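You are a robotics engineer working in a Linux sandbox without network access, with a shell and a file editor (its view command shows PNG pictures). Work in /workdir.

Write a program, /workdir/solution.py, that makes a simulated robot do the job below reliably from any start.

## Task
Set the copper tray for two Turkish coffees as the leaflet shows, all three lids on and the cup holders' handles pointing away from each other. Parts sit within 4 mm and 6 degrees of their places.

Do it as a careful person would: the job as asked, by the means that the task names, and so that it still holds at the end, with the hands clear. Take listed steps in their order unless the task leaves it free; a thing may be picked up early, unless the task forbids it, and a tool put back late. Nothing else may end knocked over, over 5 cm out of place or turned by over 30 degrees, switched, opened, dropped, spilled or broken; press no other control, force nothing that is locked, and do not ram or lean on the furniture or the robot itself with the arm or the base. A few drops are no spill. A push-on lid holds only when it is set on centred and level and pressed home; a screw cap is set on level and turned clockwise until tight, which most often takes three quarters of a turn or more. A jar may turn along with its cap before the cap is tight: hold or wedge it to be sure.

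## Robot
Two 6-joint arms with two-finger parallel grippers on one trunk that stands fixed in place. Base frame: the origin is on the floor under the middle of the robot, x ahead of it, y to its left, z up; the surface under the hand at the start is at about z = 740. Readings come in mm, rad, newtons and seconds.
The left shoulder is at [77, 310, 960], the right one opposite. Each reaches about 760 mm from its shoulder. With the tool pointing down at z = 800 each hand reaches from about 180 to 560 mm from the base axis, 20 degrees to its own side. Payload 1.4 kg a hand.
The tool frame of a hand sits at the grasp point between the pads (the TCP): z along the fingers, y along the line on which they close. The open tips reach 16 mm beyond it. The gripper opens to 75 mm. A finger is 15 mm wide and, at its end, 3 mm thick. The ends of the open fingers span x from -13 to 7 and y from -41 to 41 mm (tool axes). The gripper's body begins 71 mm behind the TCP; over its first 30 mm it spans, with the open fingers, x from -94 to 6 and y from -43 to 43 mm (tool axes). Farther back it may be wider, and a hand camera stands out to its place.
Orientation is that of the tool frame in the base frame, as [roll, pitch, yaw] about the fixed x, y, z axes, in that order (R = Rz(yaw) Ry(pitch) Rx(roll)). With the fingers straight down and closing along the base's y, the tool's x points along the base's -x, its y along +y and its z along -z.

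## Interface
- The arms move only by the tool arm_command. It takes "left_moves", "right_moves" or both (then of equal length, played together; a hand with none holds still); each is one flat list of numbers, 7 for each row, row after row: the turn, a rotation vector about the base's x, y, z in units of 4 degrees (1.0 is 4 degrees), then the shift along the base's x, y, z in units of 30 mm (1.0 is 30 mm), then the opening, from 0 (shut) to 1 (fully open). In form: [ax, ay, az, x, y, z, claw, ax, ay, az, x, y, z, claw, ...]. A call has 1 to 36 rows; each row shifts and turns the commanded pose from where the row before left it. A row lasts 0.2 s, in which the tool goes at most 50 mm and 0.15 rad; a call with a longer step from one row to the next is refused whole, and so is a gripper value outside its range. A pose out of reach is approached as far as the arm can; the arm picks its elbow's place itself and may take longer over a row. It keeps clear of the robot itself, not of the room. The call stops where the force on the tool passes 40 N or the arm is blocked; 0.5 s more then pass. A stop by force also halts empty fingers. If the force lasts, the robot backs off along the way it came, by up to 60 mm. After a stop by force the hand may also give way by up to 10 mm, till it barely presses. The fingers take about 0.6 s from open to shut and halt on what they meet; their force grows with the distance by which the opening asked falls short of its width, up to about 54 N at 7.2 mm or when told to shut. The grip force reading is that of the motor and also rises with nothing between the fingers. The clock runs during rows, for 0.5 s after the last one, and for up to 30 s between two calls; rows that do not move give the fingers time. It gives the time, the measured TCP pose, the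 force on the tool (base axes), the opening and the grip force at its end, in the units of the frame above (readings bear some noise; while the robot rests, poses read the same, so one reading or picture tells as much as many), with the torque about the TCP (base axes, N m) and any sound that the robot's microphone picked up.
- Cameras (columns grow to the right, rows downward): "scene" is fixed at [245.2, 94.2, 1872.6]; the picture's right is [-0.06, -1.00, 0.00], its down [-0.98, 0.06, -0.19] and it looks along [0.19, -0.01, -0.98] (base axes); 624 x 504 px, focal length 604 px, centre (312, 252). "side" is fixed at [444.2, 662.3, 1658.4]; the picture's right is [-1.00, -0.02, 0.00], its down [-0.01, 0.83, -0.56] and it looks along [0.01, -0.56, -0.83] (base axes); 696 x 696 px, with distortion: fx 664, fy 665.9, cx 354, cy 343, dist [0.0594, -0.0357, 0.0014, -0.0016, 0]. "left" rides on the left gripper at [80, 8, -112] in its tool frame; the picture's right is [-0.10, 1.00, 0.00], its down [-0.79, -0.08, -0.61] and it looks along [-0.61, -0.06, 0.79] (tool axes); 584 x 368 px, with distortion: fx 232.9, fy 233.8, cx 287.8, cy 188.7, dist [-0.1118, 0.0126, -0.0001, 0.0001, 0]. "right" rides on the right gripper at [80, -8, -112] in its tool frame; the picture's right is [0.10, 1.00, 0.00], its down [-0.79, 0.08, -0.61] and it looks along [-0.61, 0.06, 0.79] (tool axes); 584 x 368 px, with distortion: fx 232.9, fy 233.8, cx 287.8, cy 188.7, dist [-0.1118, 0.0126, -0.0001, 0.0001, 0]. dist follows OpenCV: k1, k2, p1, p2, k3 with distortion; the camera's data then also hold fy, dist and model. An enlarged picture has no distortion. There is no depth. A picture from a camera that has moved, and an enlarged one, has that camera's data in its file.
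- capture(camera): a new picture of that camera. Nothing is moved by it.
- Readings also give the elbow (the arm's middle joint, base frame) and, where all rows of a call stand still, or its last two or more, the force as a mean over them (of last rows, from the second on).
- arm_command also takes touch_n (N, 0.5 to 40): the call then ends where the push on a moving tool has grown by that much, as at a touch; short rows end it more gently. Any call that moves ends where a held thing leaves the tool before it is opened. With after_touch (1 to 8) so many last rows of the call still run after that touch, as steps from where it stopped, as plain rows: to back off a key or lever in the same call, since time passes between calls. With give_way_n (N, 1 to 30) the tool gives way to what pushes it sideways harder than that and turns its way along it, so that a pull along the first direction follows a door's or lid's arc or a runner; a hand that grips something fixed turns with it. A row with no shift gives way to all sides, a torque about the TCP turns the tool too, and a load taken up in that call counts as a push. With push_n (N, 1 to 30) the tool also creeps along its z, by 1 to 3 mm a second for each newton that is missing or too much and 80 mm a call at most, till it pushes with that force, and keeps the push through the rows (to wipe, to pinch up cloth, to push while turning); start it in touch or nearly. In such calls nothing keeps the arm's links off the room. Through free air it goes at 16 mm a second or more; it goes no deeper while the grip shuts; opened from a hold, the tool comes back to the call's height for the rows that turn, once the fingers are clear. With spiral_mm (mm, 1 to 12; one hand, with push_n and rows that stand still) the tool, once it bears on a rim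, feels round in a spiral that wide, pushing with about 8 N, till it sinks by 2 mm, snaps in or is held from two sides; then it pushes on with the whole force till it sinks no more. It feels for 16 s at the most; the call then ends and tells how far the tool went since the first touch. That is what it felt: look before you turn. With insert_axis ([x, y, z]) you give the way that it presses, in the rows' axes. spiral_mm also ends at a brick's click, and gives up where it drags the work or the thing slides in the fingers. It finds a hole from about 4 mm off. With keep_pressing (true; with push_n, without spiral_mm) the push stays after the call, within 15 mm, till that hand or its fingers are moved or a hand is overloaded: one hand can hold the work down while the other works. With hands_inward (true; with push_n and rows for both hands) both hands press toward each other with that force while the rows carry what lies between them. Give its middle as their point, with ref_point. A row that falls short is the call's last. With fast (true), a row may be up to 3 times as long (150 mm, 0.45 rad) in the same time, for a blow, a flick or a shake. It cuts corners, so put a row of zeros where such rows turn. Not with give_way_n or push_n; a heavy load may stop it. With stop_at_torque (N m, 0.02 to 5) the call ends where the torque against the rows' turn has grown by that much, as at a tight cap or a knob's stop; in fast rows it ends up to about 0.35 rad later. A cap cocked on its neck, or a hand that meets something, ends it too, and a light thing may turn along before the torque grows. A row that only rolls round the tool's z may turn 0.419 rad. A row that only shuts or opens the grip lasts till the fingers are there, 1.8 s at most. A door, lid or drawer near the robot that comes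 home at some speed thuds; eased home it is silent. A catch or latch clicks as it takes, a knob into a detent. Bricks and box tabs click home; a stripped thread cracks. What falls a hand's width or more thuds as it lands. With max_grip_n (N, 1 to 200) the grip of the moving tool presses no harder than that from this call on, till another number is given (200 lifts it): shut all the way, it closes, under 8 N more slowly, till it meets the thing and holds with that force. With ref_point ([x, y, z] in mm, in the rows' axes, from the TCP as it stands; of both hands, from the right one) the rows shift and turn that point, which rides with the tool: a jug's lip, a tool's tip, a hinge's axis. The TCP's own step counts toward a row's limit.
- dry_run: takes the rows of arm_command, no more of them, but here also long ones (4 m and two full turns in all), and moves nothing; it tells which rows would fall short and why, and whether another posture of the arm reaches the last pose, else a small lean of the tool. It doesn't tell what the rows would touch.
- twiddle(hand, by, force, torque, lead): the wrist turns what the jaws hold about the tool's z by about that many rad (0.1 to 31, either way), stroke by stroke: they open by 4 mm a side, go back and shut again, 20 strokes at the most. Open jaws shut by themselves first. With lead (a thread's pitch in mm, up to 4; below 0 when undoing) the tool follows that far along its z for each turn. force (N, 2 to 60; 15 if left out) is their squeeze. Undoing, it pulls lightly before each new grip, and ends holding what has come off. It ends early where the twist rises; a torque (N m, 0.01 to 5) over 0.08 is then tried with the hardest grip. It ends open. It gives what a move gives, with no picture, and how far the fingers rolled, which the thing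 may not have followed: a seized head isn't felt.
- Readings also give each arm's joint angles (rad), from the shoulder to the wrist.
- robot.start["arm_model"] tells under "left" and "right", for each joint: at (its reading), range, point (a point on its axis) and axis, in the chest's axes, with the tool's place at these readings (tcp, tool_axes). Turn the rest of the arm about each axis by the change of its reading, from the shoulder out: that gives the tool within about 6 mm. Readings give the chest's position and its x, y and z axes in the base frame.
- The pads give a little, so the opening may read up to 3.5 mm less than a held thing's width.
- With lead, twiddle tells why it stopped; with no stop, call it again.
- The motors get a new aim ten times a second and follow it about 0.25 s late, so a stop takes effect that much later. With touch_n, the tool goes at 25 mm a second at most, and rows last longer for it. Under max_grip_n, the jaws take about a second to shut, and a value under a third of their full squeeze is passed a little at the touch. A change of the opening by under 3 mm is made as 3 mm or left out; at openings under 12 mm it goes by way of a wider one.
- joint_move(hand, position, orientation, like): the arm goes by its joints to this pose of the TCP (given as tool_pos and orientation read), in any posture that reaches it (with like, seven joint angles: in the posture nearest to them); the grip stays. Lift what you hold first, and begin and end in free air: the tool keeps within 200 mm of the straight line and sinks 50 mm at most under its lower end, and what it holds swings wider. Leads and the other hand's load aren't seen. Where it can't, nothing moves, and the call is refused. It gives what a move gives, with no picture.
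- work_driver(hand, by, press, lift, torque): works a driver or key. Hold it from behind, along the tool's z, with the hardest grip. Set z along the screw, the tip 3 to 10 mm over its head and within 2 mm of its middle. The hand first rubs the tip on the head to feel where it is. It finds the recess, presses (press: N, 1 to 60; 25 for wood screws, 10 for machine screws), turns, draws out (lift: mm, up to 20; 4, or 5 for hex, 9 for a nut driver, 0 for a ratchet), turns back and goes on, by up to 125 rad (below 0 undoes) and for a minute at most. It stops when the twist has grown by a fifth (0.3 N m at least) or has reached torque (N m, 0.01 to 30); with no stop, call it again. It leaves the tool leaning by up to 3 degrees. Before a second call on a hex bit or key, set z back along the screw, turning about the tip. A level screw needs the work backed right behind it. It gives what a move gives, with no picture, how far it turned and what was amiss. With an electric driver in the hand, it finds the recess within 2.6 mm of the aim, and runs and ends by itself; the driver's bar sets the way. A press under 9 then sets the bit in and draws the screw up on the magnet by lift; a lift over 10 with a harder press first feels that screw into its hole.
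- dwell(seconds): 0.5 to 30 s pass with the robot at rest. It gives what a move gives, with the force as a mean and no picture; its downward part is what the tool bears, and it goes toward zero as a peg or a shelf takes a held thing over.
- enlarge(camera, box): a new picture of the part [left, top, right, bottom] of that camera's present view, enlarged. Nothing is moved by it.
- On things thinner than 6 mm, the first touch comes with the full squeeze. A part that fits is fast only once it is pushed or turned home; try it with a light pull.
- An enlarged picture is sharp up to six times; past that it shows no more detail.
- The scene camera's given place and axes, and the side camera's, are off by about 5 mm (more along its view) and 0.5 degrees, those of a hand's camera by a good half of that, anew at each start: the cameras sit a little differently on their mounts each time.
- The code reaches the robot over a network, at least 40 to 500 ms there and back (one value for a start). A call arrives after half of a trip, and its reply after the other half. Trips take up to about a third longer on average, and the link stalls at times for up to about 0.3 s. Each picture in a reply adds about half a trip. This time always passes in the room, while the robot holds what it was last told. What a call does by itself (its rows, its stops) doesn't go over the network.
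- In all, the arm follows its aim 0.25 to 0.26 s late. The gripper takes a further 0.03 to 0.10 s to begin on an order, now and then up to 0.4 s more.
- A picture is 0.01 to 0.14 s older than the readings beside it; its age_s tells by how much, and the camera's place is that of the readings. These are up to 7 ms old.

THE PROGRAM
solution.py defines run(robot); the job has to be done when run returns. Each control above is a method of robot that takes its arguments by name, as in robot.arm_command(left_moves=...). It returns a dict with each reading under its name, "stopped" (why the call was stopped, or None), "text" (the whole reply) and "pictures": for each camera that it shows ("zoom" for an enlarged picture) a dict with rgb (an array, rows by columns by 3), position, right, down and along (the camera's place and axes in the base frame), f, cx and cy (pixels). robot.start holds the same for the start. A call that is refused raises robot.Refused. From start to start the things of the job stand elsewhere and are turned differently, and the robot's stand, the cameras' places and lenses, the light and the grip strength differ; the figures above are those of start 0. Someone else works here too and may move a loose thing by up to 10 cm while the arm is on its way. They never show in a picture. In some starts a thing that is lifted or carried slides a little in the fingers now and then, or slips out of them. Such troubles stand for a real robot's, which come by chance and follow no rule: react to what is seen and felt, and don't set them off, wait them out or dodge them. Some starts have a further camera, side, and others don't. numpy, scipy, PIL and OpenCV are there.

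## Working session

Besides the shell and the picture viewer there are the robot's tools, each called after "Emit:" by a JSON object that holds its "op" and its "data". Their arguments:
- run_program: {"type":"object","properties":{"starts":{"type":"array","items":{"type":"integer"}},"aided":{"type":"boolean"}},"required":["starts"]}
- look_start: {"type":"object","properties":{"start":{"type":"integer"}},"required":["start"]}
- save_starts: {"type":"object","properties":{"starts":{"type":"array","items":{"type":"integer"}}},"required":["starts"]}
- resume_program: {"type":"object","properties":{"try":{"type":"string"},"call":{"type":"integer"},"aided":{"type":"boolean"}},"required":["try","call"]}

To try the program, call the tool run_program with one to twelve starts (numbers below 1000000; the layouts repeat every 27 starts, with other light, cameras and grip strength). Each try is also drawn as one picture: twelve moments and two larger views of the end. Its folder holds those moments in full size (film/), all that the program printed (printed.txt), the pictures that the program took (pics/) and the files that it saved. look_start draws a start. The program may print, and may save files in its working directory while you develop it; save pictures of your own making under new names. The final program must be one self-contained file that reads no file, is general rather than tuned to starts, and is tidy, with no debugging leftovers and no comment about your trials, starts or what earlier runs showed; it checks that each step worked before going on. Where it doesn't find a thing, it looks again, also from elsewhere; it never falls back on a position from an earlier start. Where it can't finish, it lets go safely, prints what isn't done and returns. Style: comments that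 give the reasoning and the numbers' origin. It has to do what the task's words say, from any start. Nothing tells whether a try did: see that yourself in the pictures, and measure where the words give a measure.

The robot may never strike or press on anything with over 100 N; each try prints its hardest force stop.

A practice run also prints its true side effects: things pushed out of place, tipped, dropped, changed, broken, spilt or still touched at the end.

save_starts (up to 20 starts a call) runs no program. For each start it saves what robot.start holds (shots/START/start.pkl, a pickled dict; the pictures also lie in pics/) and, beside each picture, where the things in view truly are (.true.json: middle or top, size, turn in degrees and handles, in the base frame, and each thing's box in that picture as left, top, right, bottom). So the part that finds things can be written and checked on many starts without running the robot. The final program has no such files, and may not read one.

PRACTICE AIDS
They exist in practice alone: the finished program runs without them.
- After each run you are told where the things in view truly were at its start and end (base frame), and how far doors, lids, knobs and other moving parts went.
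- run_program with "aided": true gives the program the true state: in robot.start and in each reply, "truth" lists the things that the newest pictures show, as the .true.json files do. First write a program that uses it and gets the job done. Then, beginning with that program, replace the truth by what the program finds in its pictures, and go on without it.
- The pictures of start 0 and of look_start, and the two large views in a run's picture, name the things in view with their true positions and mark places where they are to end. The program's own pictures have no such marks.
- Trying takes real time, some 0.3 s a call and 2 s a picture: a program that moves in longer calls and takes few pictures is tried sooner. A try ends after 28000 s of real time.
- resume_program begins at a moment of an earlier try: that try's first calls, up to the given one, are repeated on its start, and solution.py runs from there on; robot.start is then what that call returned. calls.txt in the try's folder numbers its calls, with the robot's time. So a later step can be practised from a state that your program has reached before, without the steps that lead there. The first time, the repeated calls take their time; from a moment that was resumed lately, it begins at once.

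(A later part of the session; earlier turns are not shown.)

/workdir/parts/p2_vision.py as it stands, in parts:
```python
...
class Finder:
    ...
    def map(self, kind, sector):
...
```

Emit:
{"op": "run_program", "data": {"starts": [201,206,207,208,218,220,221,222]}}

```text
start 201: the program ran to its end; ended at 1167 s after 707 calls; force stops 0; side effects: none; picture: runs/044_start201/film.png
truly, at the start (base frame, mm): copper coffee tray middle [509.0, -30.0, 747.0], turned -93.0 degrees; metal saucer middle [438.0, 224.0, 756.0], turned 121.0 degrees; cup holder middle [395.0, 405.0, 763.0], turned 61.0 degrees; porcelain cup middle [565.0, 234.0, 770.0], turned 176.0 degrees; small cup lid middle [558.0, 341.0, 770.0], turned -60.0 degrees; small water glass middle [653.0, 295.0, 784.0], turned -109.0 degrees; metal saucer middle [389.0, -263.0, 753.0], turned -120.0 degrees; cup holder middle [375.0, -387.0, 763.0], turned -129.0 degrees; porcelain cup middle [550.0, -270.0, 770.0], turned -90.0 degrees; small cup lid middle [522.0, -393.0, 770.0], turned -106.0 degrees; small water glass middle [668.0, -411.0, 784.0], turned 14.0 degrees; footed sweet bowl middle [633.0, 216.0, 770.0], turned -92.0 degrees; large sweet lid middle [652.0, -304.0, 776.0], turned 151.0 degrees; sweets board middle [545.0, -325.0, 744.0], turned -90.0 degrees; cup board middle [536.0, 268.0, 744.0], turned -92.0 degrees; teal t-shirt middle [666.0, 511.0, 771.0], its own corners (two of the hem, then the upper outer ends) [[700.0, 483.0, 742.0], [642.0, 494.0, 741.0], [580.0, 479.0, 741.0], [714.0, 548.0, 741.0]], the middle of its top edge [609.0, 526.0, 762.0], 20% lying open
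truly, at the end (base frame, mm): copper coffee tray middle [518.0, -20.0, 747.0], turned -96.0 degrees; metal saucer middle [490.0, 71.0, 752.0], turned 133.0 degrees; cup holder middle [491.0, 80.0, 769.0], turned 82.0 degrees; porcelain cup middle [489.0, 69.0, 784.0], turned 49.0 degrees; small cup lid middle [488.0, 69.0, 823.0], turned -95.0 degrees; small water glass middle [584.0, 55.0, 780.0], turned -169.0 degrees; metal saucer middle [473.0, -104.0, 752.0], turned -79.0 degrees; cup holder middle [471.0, -114.0, 769.0], turned -97.0 degrees; porcelain cup middle [472.0, -104.0, 784.0], turned -109.0 degrees; small cup lid middle [472.0, -104.0, 823.0], turned -26.0 degrees; small water glass middle [569.0, -108.0, 780.0], turned -31.0 degrees; footed sweet bowl middle [554.0, -24.0, 766.0], turned -169.0 degrees; large sweet lid middle [554.0, -24.0, 810.0], turned 126.0 degrees
Trouble: the cup or a thing near it is not where it was
Done: the tray is set.

start 206: the program ran to its end; ended at 788 s after 581 calls; force stops 0; side effects: none; picture: runs/044_start206/film.png
truly, at the start (base frame, mm): copper coffee tray middle [505.0, -35.0, 747.0], turned -90.0 degrees; metal saucer middle [414.0, 195.0, 756.0], turned -62.0 degrees; cup holder middle [416.0, 402.0, 761.0], turned 92.0 degrees; porcelain cup middle [558.0, 216.0, 770.0], turned 172.0 degrees; small cup lid middle [569.0, 348.0, 770.0], turned -15.0 degrees; small water glass middle [645.0, 351.0, 784.0], turned -111.0 degrees; metal saucer middle [411.0, -263.0, 756.0], turned -73.0 degrees; cup holder middle [380.0, -410.0, 763.0], turned 132.0 degrees; porcelain cup middle [550.0, -270.0, 770.0], turned -90.0 degrees; small cup lid middle [515.0, -448.0, 768.0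], turned 96.0 degrees; small water glass middle [666.0, -385.0, 784.0], turned -37.0 degrees; footed sweet bowl middle [643.0, 205.0, 770.0], turned -90.0 degrees; large sweet lid middle [643.0, -275.0, 776.0], turned -90.0 degrees; cup board middle [545.0, 255.0, 744.0], turned -90.0 degrees; teal t-shirt middle [666.0, 511.0, 771.0], its own corners (two of the hem, then the upper outer ends) [[700.0, 483.0, 742.0], [642.0, 494.0, 741.0], [580.0, 479.0, 741.0], [714.0, 548.0, 741.0]], the middle of its top edge [609.0, 526.0, 762.0], 20% lying open
truly, at the end (base frame, mm): copper coffee tray middle [505.0, -35.0, 747.0], turned -90.0 degrees; metal saucer middle [469.0, -123.0, 752.0], turned -45.0 degrees; cup holder middle [468.0, 62.0, 769.0], turned 89.0 degrees; porcelain cup middle [467.0, 52.0, 784.0], turned -64.0 degrees; small cup lid middle [467.0, 52.0, 823.0], turned -55.0 degrees; small water glass middle [564.0, 46.0, 780.0], turned -176.0 degrees; metal saucer middle [467.0, 53.0, 752.0], turned 50.0 degrees; cup holder middle [468.0, -132.0, 769.0], turned -89.0 degrees; porcelain cup middle [467.0, -123.0, 784.0], turned -65.0 degrees; small cup lid middle [467.0, -123.0, 823.0], turned 114.0 degrees; small water glass middle [564.0, -117.0, 780.0], turned -72.0 degrees; footed sweet bowl middle [542.0, -35.0, 766.0], turned -115.0 degrees; large sweet lid middle [543.0, -35.0, 810.0], turned -85.0 degrees
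Done: the tray is set.

start 207: the program ran to its end; ended at 1161 s after 869 calls; force stops 1, the hardest at 40 N; side effects: none; picture: runs/044_start207/film.png
truly, at the start (base frame, mm): copper coffee tray middle [479.0, 62.0, 747.0], turned -164.0 degrees; metal saucer middle [457.0, 310.0, 756.0], turned -90.0 degrees; cup holder middle [354.0, 430.0, 761.0], turned -93.0 degrees; porcelain cup middle [559.0, 309.0, 770.0], turned 82.0 degrees; small cup lid middle [566.0, 391.0, 770.0], turned 114.0 degrees; small water glass middle [653.0, 376.0, 784.0], turned -1.0 degrees; metal saucer middle [430.0, -153.0, 756.0], turned -86.0 degrees; cup holder middle [433.0, -299.0, 769.0], turned -23.0 degrees; porcelain cup middle [550.0, -170.0, 770.0], turned -90.0 degrees; small cup lid middle [567.0, -317.0, 770.0], turned -42.0 degrees; small water glass middle [686.0, -293.0, 784.0], turned 87.0 degrees; footed sweet bowl middle [642.0, 265.0, 770.0], turned 19.0 degrees; large sweet lid middle [640.0, -192.0, 776.0], turned -78.0 degrees; cup board middle [545.0, 355.0, 744.0], turned -90.0 degrees; sweets board middle [545.0, -225.0, 744.0], turned -90.0 degrees
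truly, at the end (base frame, mm): copper coffee tray middle [479.0, 59.0, 747.0], turned -164.0 degrees; metal saucer middle [384.0, 70.0, 752.0], turned -148.0 degrees; cup holder middle [563.0, 121.0, 769.0], turned 15.0 degrees; porcelain cup middle [554.0, 118.0, 784.0], turned 53.0 degrees; small cup lid middle [554.0, 118.0, 823.0], turned 10.0 degrees; small water glass middle [417.0, -19.0, 780.0], turned -109.0 degrees; metal saucer middle [554.0, 119.0, 752.0], turned -57.0 degrees; cup holder middle [374.0, 68.0, 769.0], turned -161.0 degrees; porcelain cup middle [384.0, 71.0, 784.0], turned 121.0 degrees; small cup lid middle [384.0, 72.0, 823.0], turned 34.0 degrees; small water glass middle [574.0, 25.0, 780.0], turned 135.0 degrees; footed sweet bowl middle [487.0, 24.0, 766.0], turned 11.0 degrees; large sweet lid middle [488.0, 24.0, 810.0], turned -133.0 degrees
Trouble: the bowl or its place is not seen
Trouble: the bowl is not where it was set down
Trouble: the left arm was stopped: stopped in row 6 (left hand): the held thing left the tool; the commanded pose is now the measured one
Trouble: the bowl lid or a thing near it is not where it was
Trouble: the right arm does not follow
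Trouble: the right arm was stopped: stopped in row 2 (right hand): the force on the tool passed its limit at 40 N (the readings are from after the stop); the commanded pose is now the measured one
Done: the tray is set.

start 208: the program ran to its end; ended at 1307 s after 1004 calls; force stops 0; side effects: none; picture: runs/044_start208/film.png
truly, at the start (base frame, mm): copper coffee tray middle [477.0, 77.0, 747.0], turned -8.0 degrees; metal saucer middle [404.0, 313.0, 756.0], turned 13.0 degrees; cup holder middle [393.0, 524.0, 761.0], turned -154.0 degrees; porcelain cup middle [508.0, 284.0, 770.0], turned 32.0 degrees; small cup lid middle [549.0, 433.0, 770.0], turned -1.0 degrees; small water glass middle [679.0, 412.0, 784.0], turned 92.0 degrees; metal saucer middle [452.0, -159.0, 756.0], turned 159.0 degrees; cup holder middle [399.0, -286.0, 769.0], turned -172.0 degrees; porcelain cup middle [564.0, -149.0, 770.0], turned -68.0 degrees; small cup lid middle [562.0, -346.0, 768.0], turned -5.0 degrees; small water glass middle [680.0, -323.0, 784.0], turned -179.0 degrees; footed sweet bowl middle [634.0, 273.0, 770.0], turned 163.0 degrees; large sweet lid middle [643.0, -175.0, 776.0], turned -90.0 degrees; cup board middle [545.0, 355.0, 744.0], turned -90.0 degrees
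truly, at the end (base frame, mm): copper coffee tray middle [477.0, 77.0, 747.0], turned -8.0 degrees; metal saucer middle [383.0, 53.0, 752.0], turned 45.0 degrees; cup holder middle [374.0, 54.0, 769.0], turned 171.0 degrees; porcelain cup middle [384.0, 52.0, 784.0], turned -157.0 degrees; small cup lid middle [385.0, 52.0, 823.0], turned -48.0 degrees; small water glass middle [567.0, 123.0, 780.0], turned -2.0 degrees; metal saucer middle [559.0, 28.0, 752.0], turned -172.0 degrees; cup holder middle [567.0, 27.0, 769.0], turned -11.0 degrees; porcelain cup middle [557.0, 29.0, 784.0], turned 8.0 degrees; small cup lid middle [556.0, 29.0, 823.0], turned 96.0 degrees; small water glass middle [406.0, 146.0, 780.0], turned -151.0 degrees; footed sweet bowl middle [482.0, 114.0, 766.0], turned 156.0 degrees; large sweet lid middle [483.0, 114.0, 810.0], turned -54.0 degrees
Trouble: the bowl or a thing near it is not where it was
Trouble: the glass or a thing near it is not where it was
Trouble: the glass or a thing near it is not where it was
Done: the tray is set.

start 218: the program ran to its end; ended at 1472 s after 1008 calls; force stops 0; side effects: none; picture: runs/044_start218/film.png
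truly, at the start (base frame, mm): copper coffee tray middle [465.0, 99.0, 747.0], turned -173.0 degrees; metal saucer middle [457.0, 310.0, 756.0], turned -90.0 degrees; cup holder middle [457.0, 433.0, 769.0], turned -37.0 degrees; porcelain cup middle [550.0, 300.0, 770.0], turned -90.0 degrees; small cup lid middle [570.0, 451.0, 770.0], turned 7.0 degrees; small water glass middle [675.0, 408.0, 784.0], turned 74.0 degrees; metal saucer middle [410.0, -197.0, 756.0], turned 17.0 degrees; cup holder middle [420.0, -303.0, 769.0], turned -88.0 degrees; porcelain cup middle [520.0, -190.0, 770.0], turned -84.0 degrees; small cup lid middle [543.0, -325.0, 770.0], turned 131.0 degrees; small water glass middle [624.0, -290.0, 784.0], turned -84.0 degrees; footed sweet bowl middle [625.0, 331.0, 770.0], turned -165.0 degrees; large sweet lid middle [597.0, -204.0, 776.0], turned 17.0 degrees; sweets board middle [521.0, -245.0, 744.0], turned -84.0 degrees; cup board middle [545.0, 355.0, 744.0], turned -90.0 degrees
truly, at the end (base frame, mm): copper coffee tray middle [465.0, 99.0, 747.0], turned -173.0 degrees; metal saucer middle [549.0, 147.0, 752.0], turned -131.0 degrees; cup holder middle [557.0, 148.0, 769.0], turned 8.0 degrees; porcelain cup middle [548.0, 147.0, 784.0], turned -161.0 degrees; small cup lid middle [547.0, 147.0, 823.0], turned -35.0 degrees; small water glass middle [553.0, 51.0, 780.0], turned -4.0 degrees; metal saucer middle [374.0, 127.0, 752.0], turned 125.0 degrees; cup holder middle [365.0, 125.0, 769.0], turned -173.0 degrees; porcelain cup middle [375.0, 127.0, 784.0], turned 169.0 degrees; small cup lid middle [375.0, 128.0, 823.0], turned 78.0 degrees; small water glass middle [390.0, 33.0, 780.0], turned -147.0 degrees;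 footed sweet bowl middle [469.0, 63.0, 766.0], turned 66.0 degrees; large sweet lid middle [468.0, 62.0, 810.0], turned -40.0 degrees
Trouble: the holder or a thing near it is not where it was
Done: the tray is set.

start 220: the program ran to its end; ended at 1038 s after 745 calls; force stops 0; side effects: none; picture: runs/044_start220/film.png
truly, at the start (base frame, mm): copper coffee tray middle [505.0, 165.0, 747.0], turned -90.0 degrees; metal saucer middle [437.0, 395.0, 756.0], turned -161.0 degrees; cup holder middle [330.0, 521.0, 761.0], turned 171.0 degrees; porcelain cup middle [552.0, 363.0, 770.0], turned -28.0 degrees; small cup lid middle [486.0, 537.0, 770.0], turned -55.0 degrees; small water glass middle [663.0, 464.0, 784.0], turned -64.0 degrees; metal saucer middle [453.0, -45.0, 756.0], turned 89.0 degrees; cup holder middle [417.0, -191.0, 769.0], turned 91.0 degrees; porcelain cup middle [550.0, -70.0, 770.0], turned -90.0 degrees; small cup lid middle [558.0, -232.0, 770.0], turned 149.0 degrees; small water glass middle [660.0, -193.0, 784.0], turned -6.0 degrees; footed sweet bowl middle [637.0, 377.0, 770.0], turned 96.0 degrees; large sweet lid middle [643.0, -75.0, 776.0], turned -90.0 degrees; cup board middle [545.0, 455.0, 744.0], turned -90.0 degrees; teal t-shirt middle [666.0, 711.0, 771.0], its own corners (two of the hem, then the upper outer ends) [[700.0, 683.0, 742.0], [642.0, 694.0, 741.0], [580.0, 679.0, 741.0], [714.0, 748.0, 741.0]], the middle of its top edge [609.0, 726.0, 762.0], 20% lying open
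truly, at the end (base frame, mm): copper coffee tray middle [505.0, 165.0, 747.0], turned -90.0 degrees; metal saucer middle [467.0, 254.0, 752.0], turned -139.0 degrees; cup holder middle [468.0, 263.0, 769.0], turned 89.0 degrees; porcelain cup middle [469.0, 253.0, 784.0], turned 121.0 degrees; small cup lid middle [468.0, 253.0, 823.0], turned -92.0 degrees; small water glass middle [564.0, 247.0, 780.0], turned -147.0 degrees; metal saucer middle [468.0, 78.0, 752.0], turned 56.0 degrees; cup holder middle [468.0, 69.0, 769.0], turned -87.0 degrees; porcelain cup middle [468.0, 79.0, 784.0], turned -20.0 degrees; small cup lid middle [467.0, 79.0, 823.0], turned -132.0 degrees; small water glass middle [564.0, 84.0, 780.0], turned 20.0 degrees; footed sweet bowl middle [540.0, 165.0, 766.0], turned 6.0 degrees; large sweet lid middle [540.0, 166.0, 810.0], turned -46.0 degrees
Done: the tray is set.

start 221: the program ran to its end; ended at 805 s after 587 calls; force stops 0; side effects: none; picture: runs/044_start221/film.png
truly, at the start (base frame, mm): copper coffee tray middle [471.0, 13.0, 747.0], turned 21.0 degrees; metal saucer middle [406.0, 241.0, 756.0], turned -122.0 degrees; cup holder middle [449.0, 484.0, 761.0], turned -110.0 degrees; porcelain cup middle [551.0, 296.0, 770.0], turned -89.0 degrees; small cup lid middle [559.0, 391.0, 770.0], turned 173.0 degrees; small water glass middle [638.0, 340.0, 784.0], turned 151.0 degrees; metal saucer middle [398.0, -215.0, 756.0], turned -91.0 degrees; cup holder middle [422.0, -370.0, 769.0], turned 85.0 degrees; porcelain cup middle [551.0, -184.0, 770.0], turned -31.0 degrees; small cup lid middle [573.0, -368.0, 770.0], turned -3.0 degrees; small water glass middle [506.0, -326.0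, 784.0], turned -101.0 degrees; footed sweet bowl middle [643.0, 255.0, 770.0], turned -90.0 degrees; large sweet lid middle [643.0, -225.0, 776.0], turned -90.0 degrees; sweets board middle [545.0, -275.0, 744.0], turned -90.0 degrees; cup board middle [545.0, 305.0, 744.0], turned -90.0 degrees
truly, at the end (base frame, mm): copper coffee tray middle [471.0, 13.0, 747.0], turned 21.0 degrees; metal saucer middle [566.0, 9.0, 752.0], turned -144.0 degrees; cup holder middle [395.0, -57.0, 769.0], turned -157.0 degrees; porcelain cup middle [565.0, 8.0, 784.0], turned 171.0 degrees; small cup lid middle [566.0, 8.0, 823.0], turned 90.0 degrees; small water glass middle [528.0, 96.0, 780.0], turned 13.0 degrees; metal saucer middle [403.0, -52.0, 752.0], turned -151.0 degrees; cup holder middle [575.0, 12.0, 769.0], turned 21.0 degrees; porcelain cup middle [403.0, -55.0, 784.0], turned 170.0 degrees; small cup lid middle [404.0, -54.0, 823.0], turned -161.0 degrees; small water glass middle [374.0, 39.0, 780.0], turned 156.0 degrees; footed sweet bowl middle [457.0, 47.0, 766.0], turned -69.0 degrees; large sweet lid middle [458.0, 48.0, 810.0], turned -68.0 degrees
Done: the tray is set.

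start 222: the program ran to its end; ended at 1147 s after 632 calls; force stops 0; side effects: none; picture: runs/044_start222/film.png
truly, at the start (base frame, mm): copper coffee tray middle [505.0, 65.0, 747.0], turned -90.0 degrees; metal saucer middle [432.0, 282.0, 756.0], turned 89.0 degrees; cup holder middle [312.0, 413.0, 761.0], turned 33.0 degrees; porcelain cup middle [530.0, 264.0, 770.0], turned 41.0 degrees; small cup lid middle [512.0, 462.0, 770.0], turned -69.0 degrees; small water glass middle [621.0, 390.0, 784.0], turned 146.0 degrees; metal saucer middle [382.0, -151.0, 753.0], turned -5.0 degrees; cup holder middle [396.0, -281.0, 769.0], turned 86.0 degrees; porcelain cup middle [545.0, -163.0, 770.0], turned -91.0 degrees; small cup lid middle [542.0, -299.0, 770.0], turned 113.0 degrees; small water glass middle [668.0, -323.0, 784.0], turned -153.0 degrees; footed sweet bowl middle [643.0, 305.0, 770.0], turned -90.0 degrees; large sweet lid middle [631.0, -194.0, 776.0], turned -117.0 degrees; sweets board middle [539.0, -218.0, 744.0], turned -91.0 degrees; cup board middle [545.0, 355.0, 744.0], turned -90.0 degrees
truly, at the end (base frame, mm): copper coffee tray middle [505.0, 65.0, 747.0], turned -90.0 degrees; metal saucer middle [468.0, 153.0, 752.0], turned 123.0 degrees; cup holder middle [467.0, 162.0, 769.0], turned 90.0 degrees; porcelain cup middle [468.0, 153.0, 784.0], turned -144.0 degrees; small cup lid middle [468.0, 152.0, 823.0], turned 62.0 degrees; small water glass middle [564.0, 146.0, 780.0], turned 91.0 degrees; metal saucer middle [468.0, -24.0, 752.0], turned 56.0 degrees; cup holder middle [467.0, -32.0, 769.0], turned -91.0 degrees; porcelain cup middle [468.0, -22.0, 784.0], turned -71.0 degrees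; small cup lid middle [467.0, -23.0, 823.0], turned -23.0 degrees; small water glass middle [564.0, -16.0, 780.0], turned 177.0 degrees; footed sweet bowl middle [540.0, 65.0, 766.0], turned -179.0 degrees; large sweet lid middle [539.0, 64.0, 810.0], turned -162.0 degrees
Done: the tray is set.
```

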